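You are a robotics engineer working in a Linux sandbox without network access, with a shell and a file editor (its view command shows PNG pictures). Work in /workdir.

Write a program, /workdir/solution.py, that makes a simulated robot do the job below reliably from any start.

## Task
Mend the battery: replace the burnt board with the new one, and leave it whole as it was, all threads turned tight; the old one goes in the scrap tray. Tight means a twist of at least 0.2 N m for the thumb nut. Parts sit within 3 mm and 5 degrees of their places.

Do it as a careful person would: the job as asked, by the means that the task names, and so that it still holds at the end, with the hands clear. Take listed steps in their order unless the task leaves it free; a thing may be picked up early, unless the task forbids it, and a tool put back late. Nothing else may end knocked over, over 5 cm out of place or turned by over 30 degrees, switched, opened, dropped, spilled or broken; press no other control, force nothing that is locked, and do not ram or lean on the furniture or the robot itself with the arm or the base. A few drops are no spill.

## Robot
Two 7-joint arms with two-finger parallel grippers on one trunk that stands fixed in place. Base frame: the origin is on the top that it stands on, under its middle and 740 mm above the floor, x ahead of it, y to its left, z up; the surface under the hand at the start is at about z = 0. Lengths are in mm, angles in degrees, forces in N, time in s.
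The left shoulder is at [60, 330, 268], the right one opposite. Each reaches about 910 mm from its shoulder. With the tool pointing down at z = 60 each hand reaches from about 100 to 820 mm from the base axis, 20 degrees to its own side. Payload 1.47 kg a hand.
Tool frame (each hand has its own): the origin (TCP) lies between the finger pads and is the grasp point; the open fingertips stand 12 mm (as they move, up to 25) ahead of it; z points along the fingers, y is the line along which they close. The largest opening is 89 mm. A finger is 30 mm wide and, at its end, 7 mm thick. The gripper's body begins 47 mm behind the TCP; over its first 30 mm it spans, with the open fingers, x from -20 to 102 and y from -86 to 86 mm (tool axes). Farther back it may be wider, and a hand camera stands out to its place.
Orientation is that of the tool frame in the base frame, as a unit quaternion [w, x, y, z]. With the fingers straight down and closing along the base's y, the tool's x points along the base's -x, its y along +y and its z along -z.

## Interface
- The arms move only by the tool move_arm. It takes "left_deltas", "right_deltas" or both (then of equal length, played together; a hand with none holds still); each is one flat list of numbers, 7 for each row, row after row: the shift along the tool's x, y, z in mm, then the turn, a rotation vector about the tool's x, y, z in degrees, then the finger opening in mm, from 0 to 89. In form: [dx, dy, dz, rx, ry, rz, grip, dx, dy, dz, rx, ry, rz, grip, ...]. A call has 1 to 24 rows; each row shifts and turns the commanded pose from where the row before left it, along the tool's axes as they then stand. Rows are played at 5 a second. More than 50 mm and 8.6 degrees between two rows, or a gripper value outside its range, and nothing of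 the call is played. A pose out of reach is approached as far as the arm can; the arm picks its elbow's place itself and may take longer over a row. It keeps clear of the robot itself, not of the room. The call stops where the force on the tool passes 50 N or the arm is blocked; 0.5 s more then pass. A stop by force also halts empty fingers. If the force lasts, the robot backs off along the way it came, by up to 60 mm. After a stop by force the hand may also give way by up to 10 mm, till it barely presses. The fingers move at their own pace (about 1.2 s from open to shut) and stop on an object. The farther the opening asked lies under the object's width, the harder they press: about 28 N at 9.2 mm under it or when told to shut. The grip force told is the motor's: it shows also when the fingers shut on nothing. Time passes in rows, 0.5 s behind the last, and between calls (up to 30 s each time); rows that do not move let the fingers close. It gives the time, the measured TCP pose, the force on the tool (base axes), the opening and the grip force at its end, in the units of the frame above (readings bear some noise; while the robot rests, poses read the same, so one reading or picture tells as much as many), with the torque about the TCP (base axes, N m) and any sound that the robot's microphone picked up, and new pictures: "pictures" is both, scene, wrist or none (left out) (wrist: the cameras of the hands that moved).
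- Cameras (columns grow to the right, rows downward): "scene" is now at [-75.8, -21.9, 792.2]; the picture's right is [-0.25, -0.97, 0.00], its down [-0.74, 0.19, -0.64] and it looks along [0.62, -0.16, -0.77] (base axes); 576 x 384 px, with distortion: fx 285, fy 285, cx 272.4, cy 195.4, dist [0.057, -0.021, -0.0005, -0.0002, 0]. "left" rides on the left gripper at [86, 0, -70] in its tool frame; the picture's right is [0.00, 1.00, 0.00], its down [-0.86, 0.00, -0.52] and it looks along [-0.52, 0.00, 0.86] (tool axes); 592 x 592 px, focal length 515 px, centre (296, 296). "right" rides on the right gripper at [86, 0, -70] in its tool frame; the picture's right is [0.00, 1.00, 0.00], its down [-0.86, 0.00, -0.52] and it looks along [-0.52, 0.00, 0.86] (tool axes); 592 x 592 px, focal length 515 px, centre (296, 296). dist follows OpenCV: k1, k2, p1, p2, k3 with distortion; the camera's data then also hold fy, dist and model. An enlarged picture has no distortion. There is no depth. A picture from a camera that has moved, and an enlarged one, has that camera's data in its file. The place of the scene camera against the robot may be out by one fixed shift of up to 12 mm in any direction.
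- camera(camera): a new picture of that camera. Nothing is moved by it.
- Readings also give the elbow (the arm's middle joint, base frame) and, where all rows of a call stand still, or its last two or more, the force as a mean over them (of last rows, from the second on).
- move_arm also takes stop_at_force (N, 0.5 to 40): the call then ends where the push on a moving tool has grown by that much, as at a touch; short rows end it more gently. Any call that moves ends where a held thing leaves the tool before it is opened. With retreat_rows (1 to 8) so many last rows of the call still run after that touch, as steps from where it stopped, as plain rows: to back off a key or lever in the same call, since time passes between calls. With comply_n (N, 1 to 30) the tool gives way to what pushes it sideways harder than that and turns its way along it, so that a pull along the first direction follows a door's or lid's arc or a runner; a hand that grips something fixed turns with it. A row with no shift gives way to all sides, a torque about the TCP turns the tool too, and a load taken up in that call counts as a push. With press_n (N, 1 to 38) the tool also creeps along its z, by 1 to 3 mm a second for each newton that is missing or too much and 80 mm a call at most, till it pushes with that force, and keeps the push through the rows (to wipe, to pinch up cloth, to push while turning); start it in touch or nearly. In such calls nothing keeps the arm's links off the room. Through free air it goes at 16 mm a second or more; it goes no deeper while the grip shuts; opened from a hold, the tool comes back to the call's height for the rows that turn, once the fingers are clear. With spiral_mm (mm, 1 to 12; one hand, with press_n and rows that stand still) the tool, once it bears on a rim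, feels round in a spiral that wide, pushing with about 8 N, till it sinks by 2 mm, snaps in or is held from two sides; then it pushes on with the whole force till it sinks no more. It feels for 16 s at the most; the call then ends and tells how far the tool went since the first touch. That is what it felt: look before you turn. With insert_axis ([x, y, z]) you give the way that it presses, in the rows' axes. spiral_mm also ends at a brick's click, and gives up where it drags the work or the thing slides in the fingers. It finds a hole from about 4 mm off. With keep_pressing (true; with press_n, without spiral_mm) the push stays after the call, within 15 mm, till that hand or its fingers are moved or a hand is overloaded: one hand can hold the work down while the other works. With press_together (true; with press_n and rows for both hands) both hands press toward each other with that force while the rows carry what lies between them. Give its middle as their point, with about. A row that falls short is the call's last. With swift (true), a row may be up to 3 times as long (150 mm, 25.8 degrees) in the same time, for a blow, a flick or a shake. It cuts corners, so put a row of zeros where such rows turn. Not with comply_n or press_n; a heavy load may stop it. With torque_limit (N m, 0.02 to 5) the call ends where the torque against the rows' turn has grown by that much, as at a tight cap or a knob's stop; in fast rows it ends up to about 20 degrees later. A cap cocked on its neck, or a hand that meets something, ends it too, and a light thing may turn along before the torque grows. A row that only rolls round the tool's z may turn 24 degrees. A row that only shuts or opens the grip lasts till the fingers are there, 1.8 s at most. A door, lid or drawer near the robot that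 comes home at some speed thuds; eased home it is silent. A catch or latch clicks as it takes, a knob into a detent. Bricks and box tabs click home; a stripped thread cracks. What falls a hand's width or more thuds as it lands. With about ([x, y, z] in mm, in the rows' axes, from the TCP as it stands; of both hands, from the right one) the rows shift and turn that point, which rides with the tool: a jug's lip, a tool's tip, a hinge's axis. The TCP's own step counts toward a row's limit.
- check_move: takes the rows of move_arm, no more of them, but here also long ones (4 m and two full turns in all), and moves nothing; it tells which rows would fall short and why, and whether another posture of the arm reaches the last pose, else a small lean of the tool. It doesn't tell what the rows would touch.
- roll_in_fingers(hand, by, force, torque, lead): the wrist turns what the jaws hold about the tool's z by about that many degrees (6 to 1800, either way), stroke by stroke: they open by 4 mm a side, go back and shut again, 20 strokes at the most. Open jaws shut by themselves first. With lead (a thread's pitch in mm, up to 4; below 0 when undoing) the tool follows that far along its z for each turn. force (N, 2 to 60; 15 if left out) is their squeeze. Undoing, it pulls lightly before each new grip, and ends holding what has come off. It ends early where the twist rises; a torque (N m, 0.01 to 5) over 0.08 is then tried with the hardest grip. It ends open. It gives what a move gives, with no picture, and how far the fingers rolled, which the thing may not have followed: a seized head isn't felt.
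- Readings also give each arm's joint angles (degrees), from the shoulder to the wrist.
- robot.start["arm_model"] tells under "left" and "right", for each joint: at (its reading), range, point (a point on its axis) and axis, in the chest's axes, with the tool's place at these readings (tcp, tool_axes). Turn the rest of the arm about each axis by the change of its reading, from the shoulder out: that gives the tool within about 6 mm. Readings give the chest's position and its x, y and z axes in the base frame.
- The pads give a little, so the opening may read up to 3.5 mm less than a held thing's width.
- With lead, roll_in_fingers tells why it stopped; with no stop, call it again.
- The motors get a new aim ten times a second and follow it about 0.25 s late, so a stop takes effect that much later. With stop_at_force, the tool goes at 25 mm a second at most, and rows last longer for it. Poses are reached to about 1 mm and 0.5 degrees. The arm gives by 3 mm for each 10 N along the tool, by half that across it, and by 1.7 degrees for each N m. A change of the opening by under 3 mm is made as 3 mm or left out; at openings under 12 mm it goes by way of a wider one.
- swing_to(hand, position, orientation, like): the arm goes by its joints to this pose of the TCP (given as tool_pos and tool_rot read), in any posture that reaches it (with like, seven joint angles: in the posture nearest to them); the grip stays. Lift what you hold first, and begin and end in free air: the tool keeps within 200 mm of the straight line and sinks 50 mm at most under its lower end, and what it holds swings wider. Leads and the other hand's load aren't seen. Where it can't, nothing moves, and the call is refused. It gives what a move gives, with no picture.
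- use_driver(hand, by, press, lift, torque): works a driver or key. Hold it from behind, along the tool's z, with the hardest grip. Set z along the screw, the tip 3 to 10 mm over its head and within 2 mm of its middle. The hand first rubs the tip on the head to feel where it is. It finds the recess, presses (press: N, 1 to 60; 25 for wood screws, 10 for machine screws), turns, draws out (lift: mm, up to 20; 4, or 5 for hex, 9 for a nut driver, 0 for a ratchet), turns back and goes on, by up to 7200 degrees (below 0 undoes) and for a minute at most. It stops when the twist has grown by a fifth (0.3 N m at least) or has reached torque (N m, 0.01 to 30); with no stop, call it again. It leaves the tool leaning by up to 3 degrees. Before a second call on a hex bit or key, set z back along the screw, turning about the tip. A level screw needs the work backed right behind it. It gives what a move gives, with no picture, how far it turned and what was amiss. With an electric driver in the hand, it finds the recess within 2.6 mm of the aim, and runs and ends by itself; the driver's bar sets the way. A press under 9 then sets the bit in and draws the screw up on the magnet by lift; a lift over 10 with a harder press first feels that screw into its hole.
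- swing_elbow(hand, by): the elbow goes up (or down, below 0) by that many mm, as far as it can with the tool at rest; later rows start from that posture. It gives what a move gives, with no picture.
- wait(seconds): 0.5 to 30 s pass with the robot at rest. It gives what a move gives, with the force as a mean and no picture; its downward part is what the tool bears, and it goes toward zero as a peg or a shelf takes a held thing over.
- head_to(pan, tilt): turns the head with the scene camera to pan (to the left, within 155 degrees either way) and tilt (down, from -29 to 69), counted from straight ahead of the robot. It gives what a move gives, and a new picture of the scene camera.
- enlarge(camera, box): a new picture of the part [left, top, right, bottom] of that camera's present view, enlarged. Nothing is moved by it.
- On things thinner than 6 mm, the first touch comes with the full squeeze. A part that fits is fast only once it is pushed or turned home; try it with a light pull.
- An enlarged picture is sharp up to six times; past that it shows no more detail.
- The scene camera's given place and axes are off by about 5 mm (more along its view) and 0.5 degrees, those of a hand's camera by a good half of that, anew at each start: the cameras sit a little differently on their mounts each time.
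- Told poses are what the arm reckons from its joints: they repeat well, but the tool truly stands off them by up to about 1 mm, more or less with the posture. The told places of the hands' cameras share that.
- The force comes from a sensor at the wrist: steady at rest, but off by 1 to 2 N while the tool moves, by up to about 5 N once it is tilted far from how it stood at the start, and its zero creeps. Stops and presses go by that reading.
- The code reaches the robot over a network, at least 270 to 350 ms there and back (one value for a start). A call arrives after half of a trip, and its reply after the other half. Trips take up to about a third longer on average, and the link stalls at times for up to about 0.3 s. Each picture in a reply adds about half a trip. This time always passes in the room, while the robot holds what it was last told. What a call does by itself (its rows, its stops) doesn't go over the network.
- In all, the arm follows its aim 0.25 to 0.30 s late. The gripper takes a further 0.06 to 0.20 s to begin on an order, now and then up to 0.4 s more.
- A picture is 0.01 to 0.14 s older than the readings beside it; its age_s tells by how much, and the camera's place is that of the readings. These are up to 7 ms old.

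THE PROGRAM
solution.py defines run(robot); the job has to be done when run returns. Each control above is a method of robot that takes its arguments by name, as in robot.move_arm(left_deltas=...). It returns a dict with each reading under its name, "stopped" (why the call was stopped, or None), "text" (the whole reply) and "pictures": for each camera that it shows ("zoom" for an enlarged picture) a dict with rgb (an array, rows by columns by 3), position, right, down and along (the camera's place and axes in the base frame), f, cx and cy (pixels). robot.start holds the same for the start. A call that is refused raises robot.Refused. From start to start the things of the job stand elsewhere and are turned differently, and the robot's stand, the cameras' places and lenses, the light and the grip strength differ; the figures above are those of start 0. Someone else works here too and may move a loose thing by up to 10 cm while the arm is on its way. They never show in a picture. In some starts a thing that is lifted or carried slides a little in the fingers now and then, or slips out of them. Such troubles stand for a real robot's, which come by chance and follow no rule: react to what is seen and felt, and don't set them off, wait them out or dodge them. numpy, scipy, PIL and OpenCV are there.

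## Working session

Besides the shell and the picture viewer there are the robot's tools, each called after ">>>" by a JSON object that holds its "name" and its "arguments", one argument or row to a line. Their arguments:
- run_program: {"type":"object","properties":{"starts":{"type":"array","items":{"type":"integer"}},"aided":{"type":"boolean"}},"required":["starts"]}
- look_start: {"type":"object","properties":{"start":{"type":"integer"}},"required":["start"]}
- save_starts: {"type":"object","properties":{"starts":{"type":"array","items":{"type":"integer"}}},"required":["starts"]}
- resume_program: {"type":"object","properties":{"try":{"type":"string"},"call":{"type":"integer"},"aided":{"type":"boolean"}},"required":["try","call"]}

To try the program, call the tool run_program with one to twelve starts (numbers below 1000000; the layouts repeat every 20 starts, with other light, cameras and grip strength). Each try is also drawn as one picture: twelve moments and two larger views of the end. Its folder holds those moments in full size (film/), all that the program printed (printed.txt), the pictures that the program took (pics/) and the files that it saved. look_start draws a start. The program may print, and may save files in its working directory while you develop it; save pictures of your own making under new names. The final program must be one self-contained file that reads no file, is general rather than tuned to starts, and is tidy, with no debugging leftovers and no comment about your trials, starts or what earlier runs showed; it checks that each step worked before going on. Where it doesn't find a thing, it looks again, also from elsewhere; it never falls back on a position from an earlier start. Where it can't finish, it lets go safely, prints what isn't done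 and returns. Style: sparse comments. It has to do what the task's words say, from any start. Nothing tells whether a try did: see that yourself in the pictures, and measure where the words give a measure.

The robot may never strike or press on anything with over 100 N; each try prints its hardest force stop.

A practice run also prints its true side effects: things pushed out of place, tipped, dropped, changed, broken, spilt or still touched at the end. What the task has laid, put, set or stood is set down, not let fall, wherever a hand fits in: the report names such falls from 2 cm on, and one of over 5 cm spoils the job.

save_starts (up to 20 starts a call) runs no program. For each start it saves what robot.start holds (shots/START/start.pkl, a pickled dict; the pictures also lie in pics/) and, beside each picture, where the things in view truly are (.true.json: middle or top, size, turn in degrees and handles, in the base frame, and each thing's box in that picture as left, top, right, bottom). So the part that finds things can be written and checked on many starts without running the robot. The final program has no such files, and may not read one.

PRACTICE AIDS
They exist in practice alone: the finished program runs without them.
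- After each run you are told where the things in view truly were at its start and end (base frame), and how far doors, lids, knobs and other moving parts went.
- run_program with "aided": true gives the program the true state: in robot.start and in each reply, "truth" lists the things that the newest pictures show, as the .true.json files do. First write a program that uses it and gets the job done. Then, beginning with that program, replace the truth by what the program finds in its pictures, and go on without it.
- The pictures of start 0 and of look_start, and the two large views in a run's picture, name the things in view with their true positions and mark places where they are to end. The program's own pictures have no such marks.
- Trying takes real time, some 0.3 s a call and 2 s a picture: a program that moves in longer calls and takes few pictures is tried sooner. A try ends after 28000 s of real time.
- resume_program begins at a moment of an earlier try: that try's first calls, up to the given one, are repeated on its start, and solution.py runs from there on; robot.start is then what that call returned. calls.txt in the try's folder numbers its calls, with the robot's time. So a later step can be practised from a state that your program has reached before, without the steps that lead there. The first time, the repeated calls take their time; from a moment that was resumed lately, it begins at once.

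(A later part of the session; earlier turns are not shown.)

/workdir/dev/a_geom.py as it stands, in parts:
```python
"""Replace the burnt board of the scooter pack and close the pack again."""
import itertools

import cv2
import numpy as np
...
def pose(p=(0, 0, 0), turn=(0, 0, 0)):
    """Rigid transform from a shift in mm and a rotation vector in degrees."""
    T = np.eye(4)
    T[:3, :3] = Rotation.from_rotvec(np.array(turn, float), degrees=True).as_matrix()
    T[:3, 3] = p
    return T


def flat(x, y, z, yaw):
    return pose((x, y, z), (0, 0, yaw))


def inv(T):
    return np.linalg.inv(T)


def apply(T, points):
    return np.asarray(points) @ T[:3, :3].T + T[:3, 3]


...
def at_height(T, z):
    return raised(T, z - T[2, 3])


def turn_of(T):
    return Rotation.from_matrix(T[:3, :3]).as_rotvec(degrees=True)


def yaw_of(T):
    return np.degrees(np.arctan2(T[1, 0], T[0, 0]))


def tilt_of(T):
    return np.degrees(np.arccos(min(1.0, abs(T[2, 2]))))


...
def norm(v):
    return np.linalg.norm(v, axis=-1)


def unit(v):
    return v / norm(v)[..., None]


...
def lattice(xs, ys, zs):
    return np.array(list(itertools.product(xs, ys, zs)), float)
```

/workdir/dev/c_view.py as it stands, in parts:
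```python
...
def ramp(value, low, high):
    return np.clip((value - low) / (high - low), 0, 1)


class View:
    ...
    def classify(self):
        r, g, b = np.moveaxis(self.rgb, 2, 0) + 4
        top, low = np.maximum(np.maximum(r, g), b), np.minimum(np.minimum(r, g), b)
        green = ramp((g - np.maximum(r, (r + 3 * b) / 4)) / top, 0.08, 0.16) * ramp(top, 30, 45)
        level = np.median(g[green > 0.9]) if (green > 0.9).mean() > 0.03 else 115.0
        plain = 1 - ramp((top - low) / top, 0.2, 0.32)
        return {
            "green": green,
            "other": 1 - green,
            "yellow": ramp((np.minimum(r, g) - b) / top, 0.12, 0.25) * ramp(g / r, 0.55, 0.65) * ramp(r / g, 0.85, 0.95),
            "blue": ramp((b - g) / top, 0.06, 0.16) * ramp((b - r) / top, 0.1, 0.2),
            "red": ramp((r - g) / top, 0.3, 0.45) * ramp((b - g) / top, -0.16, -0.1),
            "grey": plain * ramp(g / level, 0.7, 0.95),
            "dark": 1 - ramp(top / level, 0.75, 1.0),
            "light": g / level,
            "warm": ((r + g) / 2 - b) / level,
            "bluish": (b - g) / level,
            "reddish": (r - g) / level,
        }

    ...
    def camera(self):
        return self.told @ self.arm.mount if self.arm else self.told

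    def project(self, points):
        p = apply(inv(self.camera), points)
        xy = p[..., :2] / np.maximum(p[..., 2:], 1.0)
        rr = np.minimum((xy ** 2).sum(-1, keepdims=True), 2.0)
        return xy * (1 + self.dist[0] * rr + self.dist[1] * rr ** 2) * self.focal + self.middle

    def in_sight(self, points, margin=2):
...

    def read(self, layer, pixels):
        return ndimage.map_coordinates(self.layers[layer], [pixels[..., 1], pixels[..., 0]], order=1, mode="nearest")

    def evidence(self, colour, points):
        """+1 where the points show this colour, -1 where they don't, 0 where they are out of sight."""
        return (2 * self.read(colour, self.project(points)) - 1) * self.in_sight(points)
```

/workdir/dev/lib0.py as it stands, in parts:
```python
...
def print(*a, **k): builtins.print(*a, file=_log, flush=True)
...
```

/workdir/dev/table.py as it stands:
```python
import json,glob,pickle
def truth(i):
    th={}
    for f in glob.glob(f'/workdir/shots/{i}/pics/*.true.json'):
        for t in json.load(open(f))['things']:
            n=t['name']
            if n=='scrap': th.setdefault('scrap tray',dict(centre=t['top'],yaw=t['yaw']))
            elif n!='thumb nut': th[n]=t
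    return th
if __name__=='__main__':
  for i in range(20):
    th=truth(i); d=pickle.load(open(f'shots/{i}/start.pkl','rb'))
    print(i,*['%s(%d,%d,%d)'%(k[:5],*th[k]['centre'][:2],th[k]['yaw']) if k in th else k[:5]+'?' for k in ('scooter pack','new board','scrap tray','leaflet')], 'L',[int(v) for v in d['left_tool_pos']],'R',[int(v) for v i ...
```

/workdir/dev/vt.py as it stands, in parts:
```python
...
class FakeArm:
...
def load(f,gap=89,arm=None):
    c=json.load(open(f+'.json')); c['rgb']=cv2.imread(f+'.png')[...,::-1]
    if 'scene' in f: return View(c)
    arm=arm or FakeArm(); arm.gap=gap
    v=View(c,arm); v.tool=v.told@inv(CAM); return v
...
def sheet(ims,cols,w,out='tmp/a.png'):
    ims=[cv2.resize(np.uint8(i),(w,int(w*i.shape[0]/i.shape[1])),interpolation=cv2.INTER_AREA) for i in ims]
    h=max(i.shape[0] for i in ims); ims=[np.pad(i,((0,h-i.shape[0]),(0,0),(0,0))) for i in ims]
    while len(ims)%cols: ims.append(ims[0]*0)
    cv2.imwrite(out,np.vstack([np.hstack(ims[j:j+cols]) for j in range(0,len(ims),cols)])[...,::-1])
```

View /workdir/tmp/a.png

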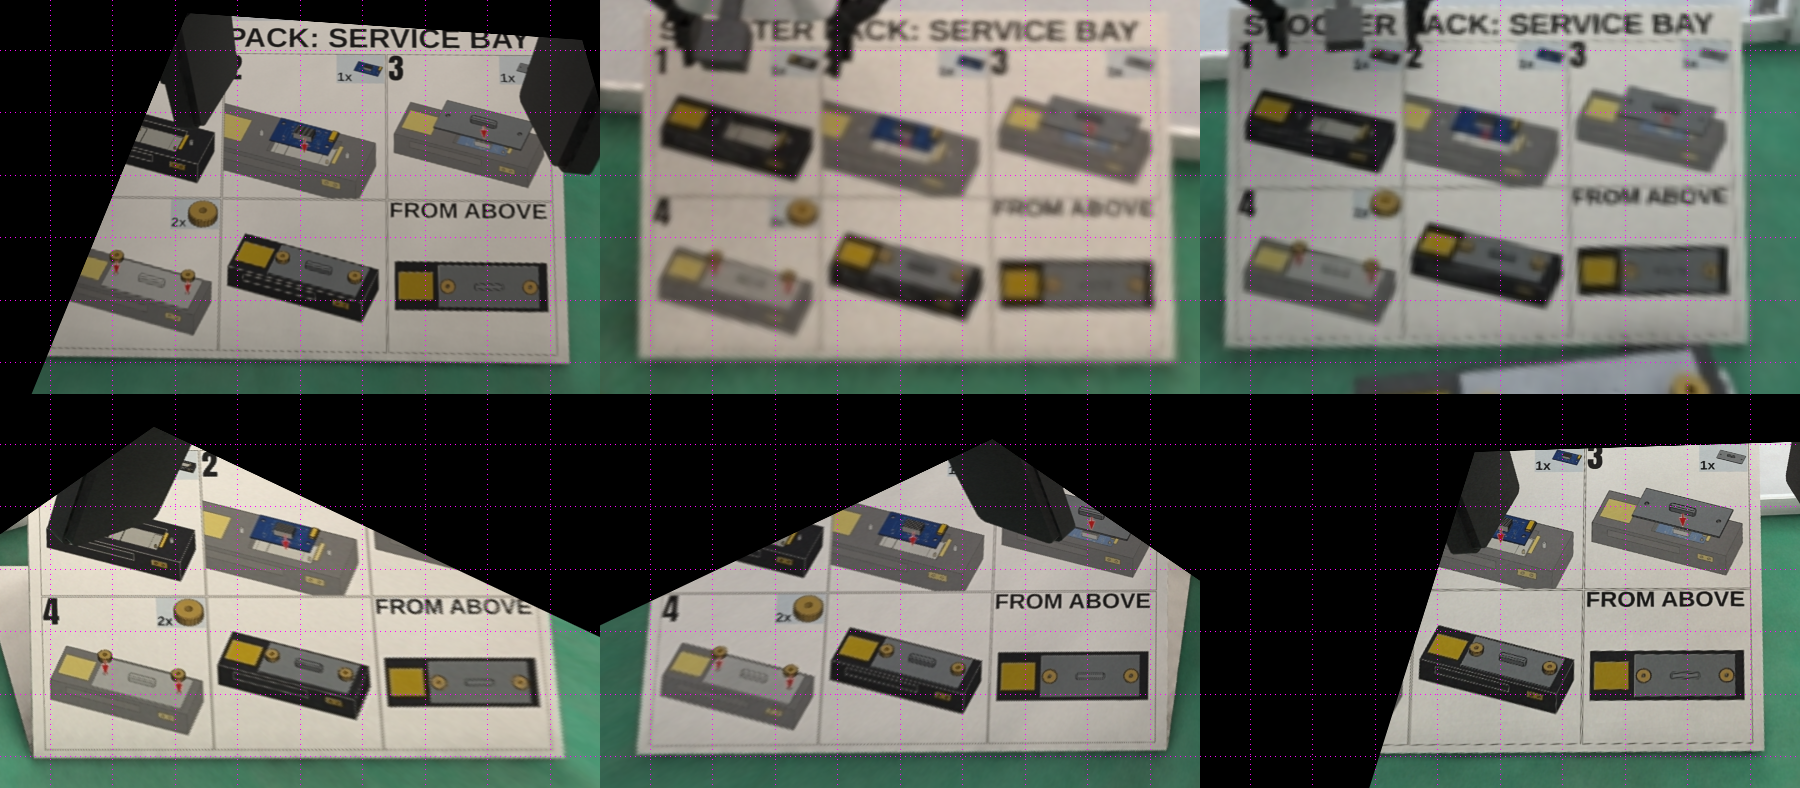

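```bash
cd /workdir; cat > dev/d_shapes.py <<'E'
# ---------------------------------------------------------------- shapes

# A patch is a level set of points that should show one colour. A rim is an edge across which a
# layer of the picture falls; where its side wall is in view it is sought `drop` lower, or not at all.
Patch = namedtuple("Patch", "colour weight points")
Rim = namedtuple("Rim", "layer drop points normals")
Shape = namedtuple("Shape", "symmetry patches rims")


def patch(colour, weight, xs, ys, z):
    return Patch(colour, weight, lattice(xs, ys, [z]))


def rectangle(x, y, length, width, z, step=4.0):
    points, normals = [], []
    for normal, along, out, span in ((X, Y, length, width), (Y, X, width, length)):
        for sign, t in itertools.product((-1, 1), np.linspace(-0.45, 0.45, max(2, int(span / step)))):
            points.append((x, y, z) + sign * normal * out / 2 + along * span * t)
            normals.append(sign * normal)
    return np.array(points), np.array(normals)


def circle(x, y, radius, z, count, hole=False):
    angles = np.arange(count) * 2 * np.pi / count
    spokes = np.column_stack([np.cos(angles), np.sin(angles), np.zeros(count)])
    return (x, y, z) + radius * spokes, -spokes if hole else spokes


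def border(colour, weight, length, width, z, step):
    return Patch(colour, weight, rectangle(0, 0, length, width, z, step)[0])


def shifted(rims, offset):
    return [rim._replace(points=rim.points + offset) for rim in rims]


PACK_TOP, HATCH_TOP, STUD_TOP, BOARD_SEAT, TRAY_FLOOR = 68.0, 72.0, 80.0, 50.0, 4.0
BAY_X, STUDS_X = 30.0, (-40.0, 100.0)
LEAFLET_SLOPE = np.tan(np.radians(30))

NUT = Shape(0, [
    Patch("yellow", 2, circle(0, 0, 8.5, 15, 12)[0]),
    Patch("not yellow", 1, circle(0, 0, 24, 8, 16)[0]),
], [
    Rim("warm", None, *circle(0, 0, 12.5, 15, 48)),
    Rim("light", 0, *circle(0, 0, 3.2, 15, 24, hole=True)),
])
HATCH = Shape(180, [
    border("grey", 2, 160, 66, 4, 12),
    patch("grey", 1, (-50, -40, 40, 50), (-18, 0, 18), 4),
    border("not grey", 3, 180, 85, 2, 12),
], [
    Rim("light", None, *rectangle(0, 0, 170, 76, 4)),
    Rim("light", 0, *circle(-70, 0, 4, 4, 16, hole=True)),
    Rim("light", 0, *circle(70, 0, 4, 4, 16, hole=True)),
])
BOARD = Shape(360, [
    border("blue", 2, 86, 44, 2, 10),
    patch("yellow", 1, (38, 42), (7, 13, 19), 8),
    border("not blue", 2, 112, 68, 0, 10),
], [
    Rim("bluish", 2, *rectangle(0, 0, 96, 52, 2, 2.5)),
    Rim("bluish", 0, *circle(-40, 16, 2.6, 2, 10, hole=True)),
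    Rim("bluish", 0, *circle(40, -8, 2.6, 2, 10, hole=True)),
])
TRAY = Shape(180, [
    border("red", 2, 146, 96, 28, 12),
    border("not red", 1, 182, 132, 15, 12),
], [
    Rim("reddish", None, *rectangle(0, 0, 160, 110, 29)),
])
PACK = Shape(360, [], [
    Rim("warm", 0, *rectangle(-93, 0, 58, 50, PACK_TOP, 2.5)),
    Rim("not green", None, *rectangle(0, 0, 260, 90, PACK_TOP)),
])
CLOSED_PACK = Shape(360, [
    patch("yellow", 2, (-113, -93, -73), (-17, 0, 17), PACK_TOP),
    patch("not yellow", 1, (-113, -93, -73), (-37, 37), PACK_TOP),
    patch("yellow", 1, np.add.outer(STUDS_X, (-6, 6)).ravel(), (-6, 6), 87),
    patch("grey", 2, np.arange(-15, 80, 15), (-28, -18, 18, 28), HATCH_TOP),
    border("green", 2, 380, 220, 0, 30),
], PACK.rims + shifted(HATCH.rims[:1], (BAY_X, 0, PACK_TOP))
   + [rim for x in STUDS_X for rim in shifted(NUT.rims, (x, 0, HATCH_TOP))])
OPEN_PACK = Shape(360, [], PACK.rims + [Rim("warm", 0, *rectangle(BAY_X + 54, 0, 6, 40, PACK_TOP, 2.0))])
LEAFLET = Shape(360, [
    patch("green", 3, np.arange(-200, 201, 25), (-108, -125), 0),
    patch("green", 2, (-240, -222, 222, 240), (-90, -60, -30), 0),
    patch("grey", 3, np.arange(-200, 201, 25), [-96 + 12 * LEAFLET_SLOPE], 12),
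    patch("not green", 1, (-200, 200), (-60, -20, 20, 60), 0),
    patch("not green", 1, (-200, -100, 0, 100, 200), [-96 + 130 * LEAFLET_SLOPE], 130),
    patch("yellow", 1, (-175, -168, -38, -30), [-96 + 76 * LEAFLET_SLOPE], 76),
    patch("yellow", 0.5, (87, 97), [-96 + 58 * LEAFLET_SLOPE], 58),
], [])


# ---------------------------------------------------------------- finding and measuring

def evidence(views, colour, points):
    """+1 where the points show this colour, -1 where they don't, 0 where no view has them."""
    seen = [view.in_sight(points) for view in views]
    votes = [(2 * view.read(colour, view.project(points)) - 1) * s for view, s in zip(views, seen)]
    return sum(votes) / np.maximum(np.sum(seen, axis=0), 1)


def likeness(shape, views, T):
    return np.average([evidence(views, p.colour, apply(T, p.points)).mean() for p in shape.patches],
                      weights=[p.weight for p in shape.patches])


def search(shape, views, centre, radius, z=0.0, step=4.0):
    """The most likely level pose at height z around centre, and its likeness from -1 to 1."""
    pad = int(max(norm(p.points[:, :2]).max() for p in shape.patches) / step) + 2
    inner = 2 * int(radius / step) + 1
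    axis = (np.arange(inner + 2 * pad) - pad - inner // 2) * step
    grid = np.stack(np.meshgrid(centre[0] + axis, centre[1] + axis, [z], indexing="ij"), -1)[:, :, 0]
    maps = [np.float32(evidence(views, p.colour, grid + Z * p.points[0, 2]) * p.weight / len(p.points))
            for p in shape.patches]
    best, turn = (-np.inf, None), min(10.0, np.degrees(2.0 / pad))
    for yaw in np.arange(0, max(shape.symmetry, 1), turn):
        total = np.zeros((inner, inner), np.float32)
        for votes, p in zip(maps, shape.patches):
            for i, j, _ in np.rint(apply(flat(0, 0, 0, yaw), p.points) / step).astype(int) + pad:
                total += votes[i:i + inner, j:j + inner]
        total = cv2.GaussianBlur(total, (0, 0), 0.7)
        i, j = np.unravel_index(total.argmax(), total.shape)
        if total[i, j] > best[0]:
            best = total[i, j], flat(*grid[i + pad, j + pad], yaw)
    return best[1], likeness(shape, views, best[1])


def edge_points(view, T, rim, reach):
    """Rim points, the pixels where they are seen, the direction across the edge, and how many were due."""
    facing = ((apply(inv(T), view.camera[:3, 3]) - rim.points) * rim.normals).sum(1) > 0
    points = rim.points - np.outer(facing, Z) * (rim.drop or 0)
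    due = view.in_sight(apply(T, points), reach + 2) & view.in_sight(apply(T, points + 1.5 * rim.normals))
    if rim.drop is None:
        due &= ~facing
    points, normals = points[due], rim.normals[due]
    pixels = view.project(apply(T, points))
    across = unit(view.project(apply(T, points + 0.1 * np.cross(Z, normals))) - pixels)[:, ::-1] * (1, -1)
    across *= np.sign(((view.project(apply(T, points + 0.1 * normals)) - pixels) * across).sum(1))[:, None]
    offsets = np.arange(-reach - 2, reach + 2.1, 0.5)
    profile = view.read(rim.layer, pixels[:, None] + offsets[:, None] * across[:, None])
    fall, offsets = profile[:, :-4] - profile[:, 4:], offsets[2:-2]
    peak = (fall * (1 - 0.4 * (offsets / (reach + 1)) ** 2))[:, 2:-2].argmax(1) + 2
    near = peak[:, None] + np.arange(-2, 3)
    top = np.take_along_axis(fall, near, 1)
    weights = np.maximum(top - top.min(1, keepdims=True), 1e-6)
    found = pixels + across * ((weights * offsets[near]).sum(1) / weights.sum(1))[:, None]
    clear = (top[:, 2] > 0.08) & (top[:, 2] >= top[:, [0, 4]].max(1))
    return points[clear], found[clear], across[clear], len(points)


def fit(shape, views, start, play, reaches=(12, 7, 4, 3), mount_play=None):
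    """Refine a pose on the edges. Returns it with the share of edge points that agree.

    play is how far the pose may be off: mm along and degrees about its x, y, z.
    With mount_play the mounting of the views' hand camera is refined as well.
    """
    scale = np.array([*play, *(mount_play or ())], float)
    arm = views[0].arm
    mount = arm and arm.mount

    def placed(x):
        change = x * scale
        if mount_play:
            arm.mount = mount @ pose(change[6:9], change[9:])
        return start @ pose(change[:3], change[3:6])

    def misses(x):
        T = placed(x)
        return np.concatenate([((view.project(apply(T, points)) - found) * across).sum(1)
                               for view, points, found, across in matches])

    def cost(x):
        miss = misses(x)
        return np.concatenate([np.sign(miss) * np.sqrt(np.log1p((miss / width) ** 2)), x])

    x = np.zeros(len(scale))
    for reach in reaches:
        matches, due, width = [], 0, reach / 4
        for view in views:
            points, found, across, counts = zip(*[edge_points(view, placed(x), rim, reach) for rim in shape.rims])
            matches.append((view, np.vstack(points), np.vstack(found), np.vstack(across)))
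            due += sum(counts)
        x = least_squares(cost, x, max_nfev=12).x
    return placed(x), (abs(misses(x)) < 1.5).sum() / max(due, 20)


E
python3 - <<'E'
import re
s=open('/workdir/dev/c_view.py').read()
s=s.replace('''            "other": 1 - green,\n''','').replace('''            "dark": 1 - ramp(top / level, 0.75, 1.0),\n''','')
s=s[:s.index('    def read(self, layer')]+'''    def read(self, layer, pixels):
        if layer.startswith("not "):
            return 1 - self.read(layer[4:], pixels)
        return ndimage.map_coordinates(self.layers[layer], [pixels[..., 1], pixels[..., 0]], order=1, mode="nearest")


'''
open('/workdir/dev/c_view.py','w').write(s)
s=open('/workdir/dev/a_geom.py').read()
s=s.replace('import itertools\n','import itertools\nfrom collections import namedtuple\n')
open('/workdir/dev/a_geom.py','w').write(s)
E
cat > tmp/t3.py <<'E'
exec(open('/workdir/dev/vt.py').read())
for i in range(20):
    vs=[load(f'shots/{i}/pics/000_{c}') for c in ('scene','left','right')]; th=truth(i); s='%2d'%i; t0=time.time()
    for n,sh,step in (('scooter pack',CLOSED_PACK,6),('new board',BOARD,5),('scrap tray',TRAY,6),('leaflet',LEAFLET,8)):
        for vv in ((vs[:1],vs) if n in('leaflet','scooter pack') else (vs[:1],)):
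            T,q=search(sh,vv,(420,0),640,0,step)
            if n in th: s+=' | %s %.2f %3.0f %4.0f'%(n[:5],q,norm(T[:2,3]-th[n]['centre'][:2]),(yaw_of(T)-th[n]['yaw']+sh.symmetry/2)%sh.symmetry-sh.symmetry/2)
            else: s+=' | %s %.2f %s'%(n[:5],q,T[:2,3])
    print(s,'%.1fs'%(time.time()-t0))
E
python3 tmp/t3.py
```

```text
 0 | scoot 0.94  23    0 | scoot 0.90  10    0 | new b 0.89  19    0 | scrap 0.81  19    2 | leafl 0.74  22   -0 | leafl 0.75   6   -0 2.2s
 1 | scoot 0.96   6   -1 | scoot 0.96   6   -1 | new b 0.90   4   -1 | scrap 0.90   7   -2 | leafl 0.89   2   -1 | leafl 0.87   2   -1 1.9s
 2 | scoot 0.94   9   -4 | scoot 0.94   3   -1 | new b 0.87   3    3 | scrap 0.95  10    0 | leafl 0.91   7    0 | leafl 0.93   7    0 1.8s
 3 | scoot 0.99  14   -1 | scoot 0.99  14   -1 | new b 0.88  19   -1 | scrap 0.71  14    4 | leafl 0.96  14    2 | leafl 0.92   5    2 1.9s
 4 | scoot 0.98  14   -1 | scoot 0.98  14   -1 | new b 0.86  14   -4 | scrap 0.99  16    2 | leafl 0.94  14    1 | leafl 0.86  14    1 1.9s
 5 | scoot 0.91  17    0 | scoot 0.83   4    0 | new b 0.84  13    3 | scrap 0.75  19   -2 | leafl 0.59   8 -178 | leafl 0.56   9 -178 2.2s
 6 | scoot 0.96   6   -0 | scoot 0.93   6   -0 | new b 0.51  11   -2 | scrap 0.95   4    0 | leafl 0.77  11   -1 | leafl 0.85   8    2 2.7s
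 7 | scoot 0.94   2   -1 | scoot 0.94   2   -1 | new b 0.90   2   -2 | scrap 0.40   4    2 | leafl 0.91   5   -2 | leafl 0.94   3    2 2.5s
 8 | scoot 0.94  14   -1 | scoot 0.94  14   -1 | new b 0.80  16    2 | scrap 0.98  18   -3 | leafl 0.91  18    2 | leafl 0.79  10   -1 2.0s
 9 | scoot 0.96   6    0 | scoot 0.95   2    0 | new b 0.81   8   -3 | scrap 0.80   4   -3 | leafl 0.45 [756. 200.] | leafl 0.58 [756. 208.] 1.9s
10 | scoot 0.91  10    3 | scoot 0.86   7    3 | new b 0.79   6    3 | scrap 0.85  14    4 | leafl 0.63   4   -1 | leafl 0.64   4   -1 1.8s
11 | scoot 0.64   9   -4 | scoot 0.65   9   -4 | new b 0.39 [695. 375.] | scrap 1.00   4   -1 | leafl 0.92   4    2 | leafl 0.94   4    2 1.8s
12 | scoot 0.97  10   -1 | scoot 0.96  10   -1 | new b 0.85   8    2 | scrap 0.93   8   -1 | leafl 0.91   8    1 | leafl 0.89   8    1 1.8s
13 | scoot 0.97  13   -1 | scoot 0.97  13   -1 | new b 0.86  16   -0 | scrap 0.97   6    4 | leafl 0.94  13    1 | leafl 0.85  13    1 1.9s
14 | scoot 0.97  10   -1 | scoot 0.97  10   -1 | new b 0.89   7    2 | scrap 0.99  11   -1 | leafl 0.95  11    1 | leafl 0.89   9    1 1.8s
15 | scoot 0.95   6   -1 | scoot 0.95   6   -1 | new b 0.83   5    4 | scrap 0.99   6   -1 | leafl 0.96   4    0 | leafl 0.90   4    0 1.8s
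16 | scoot 0.96   6    0 | scoot 0.93   7    0 | new b 0.83   4   -3 | scrap 0.89  10    1 | leafl 0.84   8    1 | leafl 0.81   7    1 2.1s
17 | scoot 0.87  13   -1 | scoot 0.87  13   -1 | new b 0.90  17   -0 | scrap 0.11 [1002.  606.] | leafl 0.66  20    2 | leafl 0.51  20    2 1.8s
18 | scoot 0.87   9   -1 | scoot 0.87   9   -1 | new b 0.39 520 -152 | scrap 1.00   8   -2 | leafl 0.97  14    1 | leafl 0.95   6    1 1.8s
19 | scoot 0.96   6   -1 | scoot 0.96   6   -1 | new b 0.82  13   -3 | scrap 0.98   6    0 | leafl 0.94  12    4 | leafl 0.91   6    0 1.8s
```

```bash
cd /workdir; cat >> dev/vt.py <<'E'
def show(T): return '(%.2f %.2f %.2f | yaw %.2f tilt %.2f)'%(*T[:3,3],yaw_of(T),tilt_of(T))
def draw(v,shape,T,k=1,reach=3):
    o=cv2.resize(np.uint8(v.rgb),None,fx=k,fy=k,interpolation=cv2.INTER_CUBIC)
    for rim in shape.rims:
        for p in v.project(apply(T,rim.points)): cv2.circle(o,tuple(np.int32((p+.5)*k)),0,(0,255,255),-1)
        P,f,a,n=edge_points(v,T,rim,reach)
        for p,m in zip(f,((v.project(apply(T,P))-f)*a).sum(1)): cv2.circle(o,tuple(np.int32((p+.5)*k)),1,(255,0,255) if abs(m)<1 else (255,0,0),-1)
    return o
def resid(views,shape,T):
    for rim in shape.rims:
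        out=[]
        for v in views:
            P,f,a,n=edge_points(v,T,rim,3); m=-((v.project(apply(T,P))-f)*a).sum(1)
            out.append('%3d/%3d %5.2f±%.2f'%(len(m),n,np.median(m),np.std(m)) if len(m) else '      -           ')
        print('  %-10s'%rim.layer,*out)
E
cat > tmp/t4.py <<'E'
exec(open('/workdir/dev/vt.py').read())
A=FakeArm(); P='runs/010_start3/pics/%03d_right'
vs=[load(P%i,89,A) for i in (10,18,25,33,41)]
t0=time.time()
T,q=search(CLOSED_PACK,vs[:1],(260,-40),40,0,3); print(show(T),q)
T,q=fit(CLOSED_PACK,vs[:1],T,(8,8,4,1,1,3)); print(show(T),q)
T,q=fit(CLOSED_PACK,vs,at_height(T,0),(8,8,2,.3,.3,3),(24,14,8,4,3),(4,4,4,1,1,1)); print(show(T),q,A.mount[:3,3],turn_of(A.mount),time.time()-t0)
resid(vs,CLOSED_PACK,T)
for k in range(5):
    U,q=fit(CLOSED_PACK,vs[k:k+1],T,(3,3,3,1,1,1)); print(show(U),q)
sheet([draw(v,CLOSED_PACK,T,2) for v in vs[:4]],2,900)
E
python3 tmp/t4.py
```

```text
(263.00 -40.00 0.00 | yaw -90.00 tilt 0.00) 0.9013157894736842
(262.71 -38.01 -2.74 | yaw -90.22 tilt 0.73) 0.8777777777777778
(260.65 -40.78 -0.60 | yaw -90.64 tilt 0.29) 0.8146666666666667 [ 2.37  1.3  -1.98] [ 0.01 -0.    0.59] 0.7765891551971436
  warm        86/ 86  0.62±0.72  27/ 36  0.30±0.46  21/ 22 -2.30±1.27  24/ 25 -3.22±1.51       -           
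  not green   83/ 96 -0.47±0.66  71/ 82 -1.03±0.42  61/ 61 -0.26±0.35  64/ 64 -1.77±0.35 114/114 -0.68±0.46
  light       72/ 77  0.65±0.34  67/ 74  0.35±0.43  66/ 73  1.26±0.80  68/ 74  0.17±0.41  95/103  0.70±0.47
  warm        25/ 26 -0.62±0.62  14/ 26 -0.75±1.29  25/ 27  0.74±1.21  27/ 27 -0.27±1.37  35/ 38  0.62±1.20
  light       24/ 24  0.56±0.41  24/ 24  0.33±0.44  24/ 24 -0.19±0.50  24/ 24  0.14±0.49  24/ 24  0.22±1.00
  warm        27/ 27 -0.33±0.85  26/ 27 -0.24±1.45  25/ 26  0.62±0.39  25/ 25 -0.64±0.61  25/ 25  0.61±0.47
  light       24/ 24  0.11±0.33  24/ 24  0.18±0.57  24/ 24  0.52±0.93  24/ 24  0.29±0.06  24/ 24  0.57±0.87
(260.60 -40.36 -0.54 | yaw -90.74 tilt 0.48) 0.8805555555555555
(261.17 -41.17 -0.57 | yaw -90.54 tilt 0.59) 0.7972508591065293
(261.94 -40.04 0.99 | yaw -90.97 tilt 1.12) 0.87109375
(258.79 -39.88 0.47 | yaw -90.37 tilt 0.94) 0.8544061302681992
(260.48 -41.10 -0.57 | yaw -90.59 tilt 0.17) 0.9329268292682927
```

View /workdir/tmp/a.png

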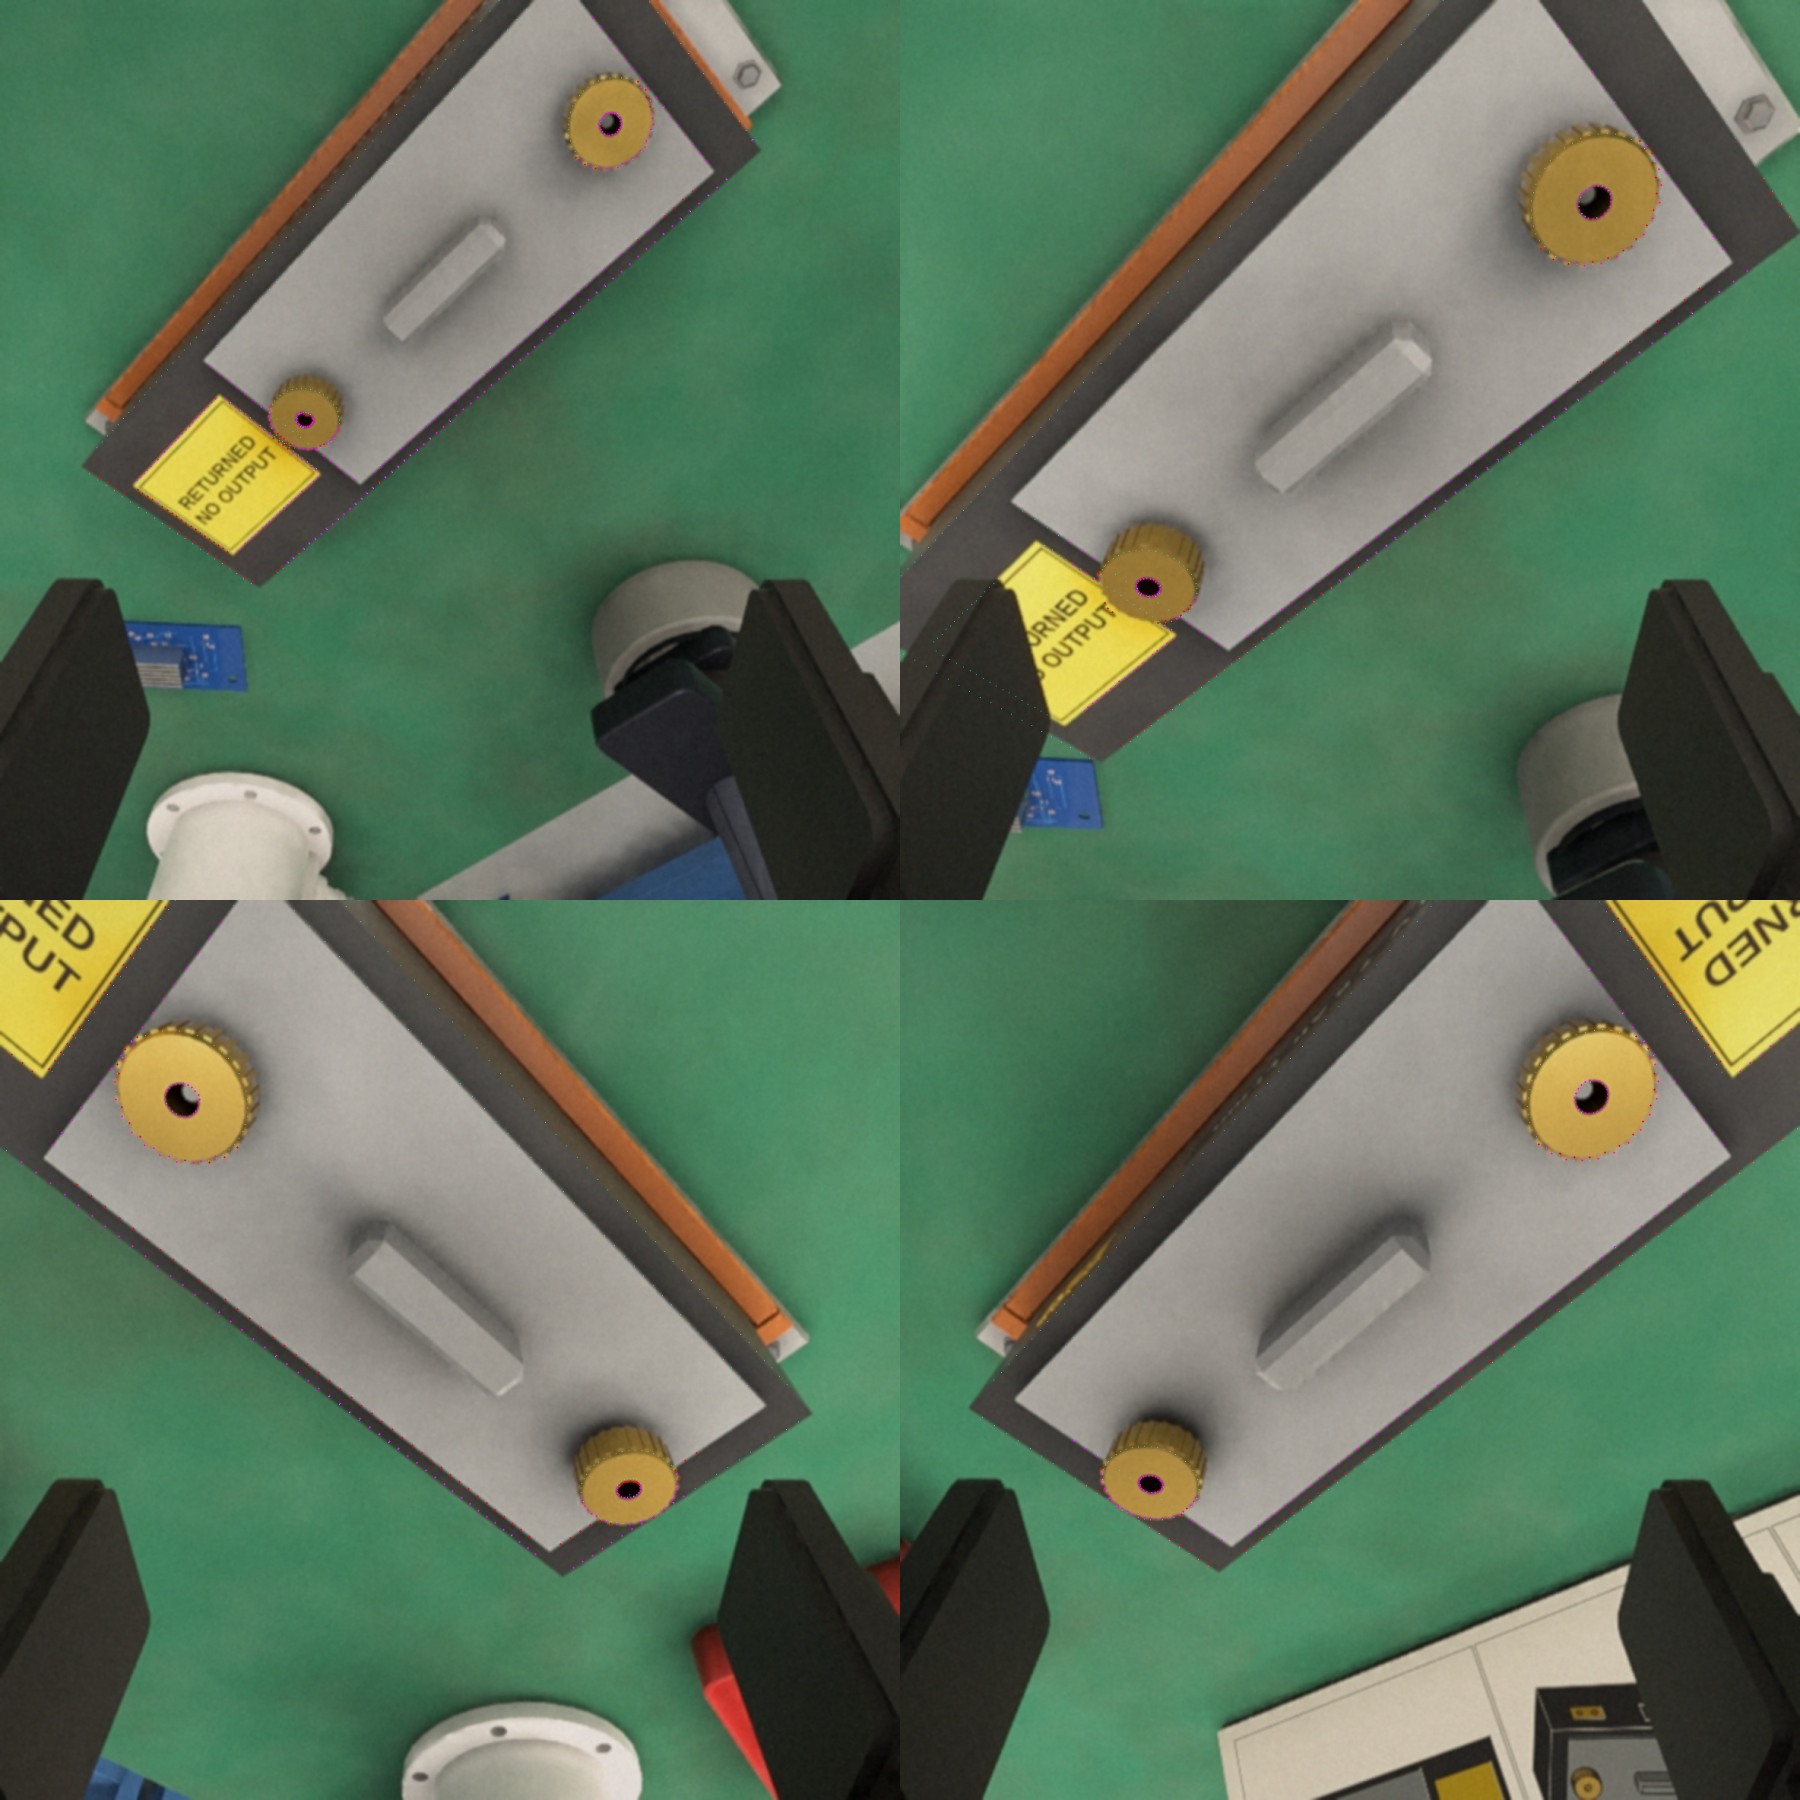

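```bash
cd /workdir; python3 - <<'E'
s=open('/workdir/dev/c_view.py').read()
s=s.replace('''"warm": ((r + g) / 2 - b) / level,''','''"warm": cv2.morphologyEx(((r + g) / 2 - b) / level, cv2.MORPH_CLOSE, np.ones((5, 5))),''')
open('/workdir/dev/c_view.py','w').write(s)
s=open('/workdir/dev/d_shapes.py').read()
s=s.replace('Rim("not green", None, *rectangle(0, 0, 260','Rim("reddish", None, *rectangle(0, 0, 260')
open('/workdir/dev/d_shapes.py','w').write(s)
E
cat >> dev/vt.py <<'E'
def sides(views,rim,T,reach=5):
    """edge offsets in mm, by outward normal"""
    for v in views:
        P,f,a,n=edge_points(v,T,rim,reach)
        if not len(P): continue
        idx=[np.argmin(norm(rim.points[:,:2]-p[:2])) for p in P]; N=rim.normals[idx]
        p0=v.project(apply(T,P)); k=((v.project(apply(T,P+.1*N))-p0)*a).sum(1)/.1; d=((f-p0)*a).sum(1)/k
        print('   ',*['%s %5.2f(%2d)'%(nm,np.median(d[N@e>.7]),(N@e>.7).sum()) if (N@e>.7).sum()>2 else nm+'    -     ' for nm,e in (('-x',-X),('+x',X),('-y',-Y),('+y',Y))])
E
cat > tmp/t4.py <<'E'
exec(open('/workdir/dev/vt.py').read())
A=FakeArm(); P='runs/010_start3/pics/%03d_right'
vs=[load(P%i,89,A) for i in (10,18,25,33,41)]+[load(P%i,36,A) for i in (49,148)]
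T=flat(260,-40,0,-90)
S=Shape(360,[],CLOSED_PACK.rims[1:])
T,q=fit(S,vs,T,(8,8,1,.2,.2,3),(24,14,8,4,3),(4,4,4,1,1,1)); print(show(T),q,A.mount[:3,3],turn_of(A.mount))
np.save('tmp/mount010.npy',A.mount)
Us=[]
for v in vs:
    U,q=fit(S,[v],T,(3,3,.3,.1,.1,1)); print(show(U),q); Us.append(U)
for rim in CLOSED_PACK.rims:
    print(rim.layer)
    for v,U in zip(vs,Us): sides([v],rim,U)
E
python3 tmp/t4.py
```

```text
(259.82 -41.05 -0.19 | yaw -89.90 tilt 0.15) 0.8983050847457628 [ 1.82  1.33 -2.42] [-0.02  0.23 -0.09]
(259.85 -41.02 -0.06 | yaw -89.86 tilt 0.25) 0.8941605839416058
(259.94 -41.11 -0.23 | yaw -89.90 tilt 0.15) 0.828125
(259.65 -41.03 -0.10 | yaw -89.90 tilt 0.11) 0.9234042553191489
(259.73 -40.68 -0.11 | yaw -89.88 tilt 0.02) 0.9243697478991597
(259.97 -41.17 0.08 | yaw -89.91 tilt 0.09) 0.9298780487804879
(259.63 -40.74 -0.45 | yaw -89.84 tilt 0.13) 0.9611650485436893
(259.67 -41.06 -0.28 | yaw -90.03 tilt 0.13) 0.83
warm
    -x  1.66(19) +x -0.80(20) -y  0.47(23) +y  0.31(23)
    -x    -      +x -0.88( 8) -y  0.43(21) +y    -     
    -x    -      +x -0.77(19) -y  0.24( 3) +y    -     
    -x    -      +x -0.76(18) -y    -      +y  0.31( 5)
    -x    -      +x -0.80(16) -y  0.32(11) +y -0.03( 3)
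reddish
    -x -0.05(18) +x  2.20( 6) -y -0.08(65) +y    -     
    -x -0.17( 3) +x -0.14( 4) -y -0.10(65) +y    -     
    -x    -      +x -0.06(12) -y -0.12(49) +y    -     
    -x    -      +x -0.07(13) -y    -      +y -0.07(51)
    -x    -      +x -0.11(22) -y -0.07(46) +y -0.06(46)
    -x    -      +x    -      -y -0.12(28) +y    -     
    -x    -      +x    -      -y -0.04(23) +y    -     
light
    -x  0.21(15) +x  0.10(16) -y  0.22(42) +y    -     
    -x  0.16( 9) +x  0.06(17) -y  0.17(42) +y    -     
    -x  0.02(17) +x  0.38( 8) -y  0.16(42) +y    -     
    -x  0.02(17) +x  0.32( 9) -y    -      +y  0.20(42)
    -x    -      +x  0.25(13) -y  0.11(42) +y  0.12(42)
    -x    -      +x    -      -y  0.13(25) +y    -     
    -x  0.11(14) +x    -      -y  0.17( 8) +y    -     
warm
    -x -0.40( 6) +x    -      -y -0.22(10) +y  0.18( 4)
    -x    -      +x    -      -y -0.35( 8) +y    -     
    -x  0.16( 9) +x -0.12( 7) -y -0.17(13) +y    -     
    -x  0.17( 9) +x  0.08( 7) -y    -      +y -0.01(12)
    -x  0.67( 3) +x  0.10(13) -y  0.56(13) +y  0.21(13)
    -x -0.21( 8) +x    -      -y -0.33(13) +y    -     
light
    -x  0.68( 7) +x  0.33( 7) -y  0.37( 7) +y  0.17( 7)
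    -x  0.12( 7) +x  0.19( 7) -y  0.23( 7) +y  0.05( 7)
    -x -0.06( 7) +x  0.08( 7) -y -0.07( 5) +y -0.05( 7)
    -x -0.04( 7) +x  0.08( 7) -y  0.03( 7) +y -0.10( 7)
    -x -0.05( 7) +x  0.03( 7) -y  0.07( 7) +y  0.03( 7)
    -x -0.02( 7) +x  0.08( 7) -y  0.09( 7) +y -0.05( 7)
warm
    -x  0.10( 7) +x -0.15( 9) -y -0.24(13) +y    -     
    -x  0.22( 7) +x  0.15( 9) -y -0.10(13) +y    -     
    -x    -      +x -0.13(13) -y -0.18(11) +y  0.33( 4)
    -x    -      +x -0.23(13) -y  0.36( 4) +y -0.29(10)
    -x    -      +x -0.21(13) -y  0.00( 7) +y -0.03( 7)
    -x -0.27(13) +x    -      -y -0.46(12) +y  0.08( 3)
light
    -x  0.10( 7) +x  0.09( 7) -y -0.07( 7) +y  0.04( 7)
    -x  0.07( 7) +x -0.03( 7) -y -0.02( 7) +y  0.00( 7)
    -x  0.09( 7) +x  0.28( 7) -y  0.27( 7) +y  0.06( 7)
    -x  0.12( 7) +x  0.19( 7) -y  0.12( 7) +y  0.14( 7)
    -x  0.21( 7) +x  0.23( 7) -y  0.22( 7) +y  0.17( 7)
    -x  0.10( 7) +x -0.06( 7) -y  0.10( 7) +y -0.05( 7)
```

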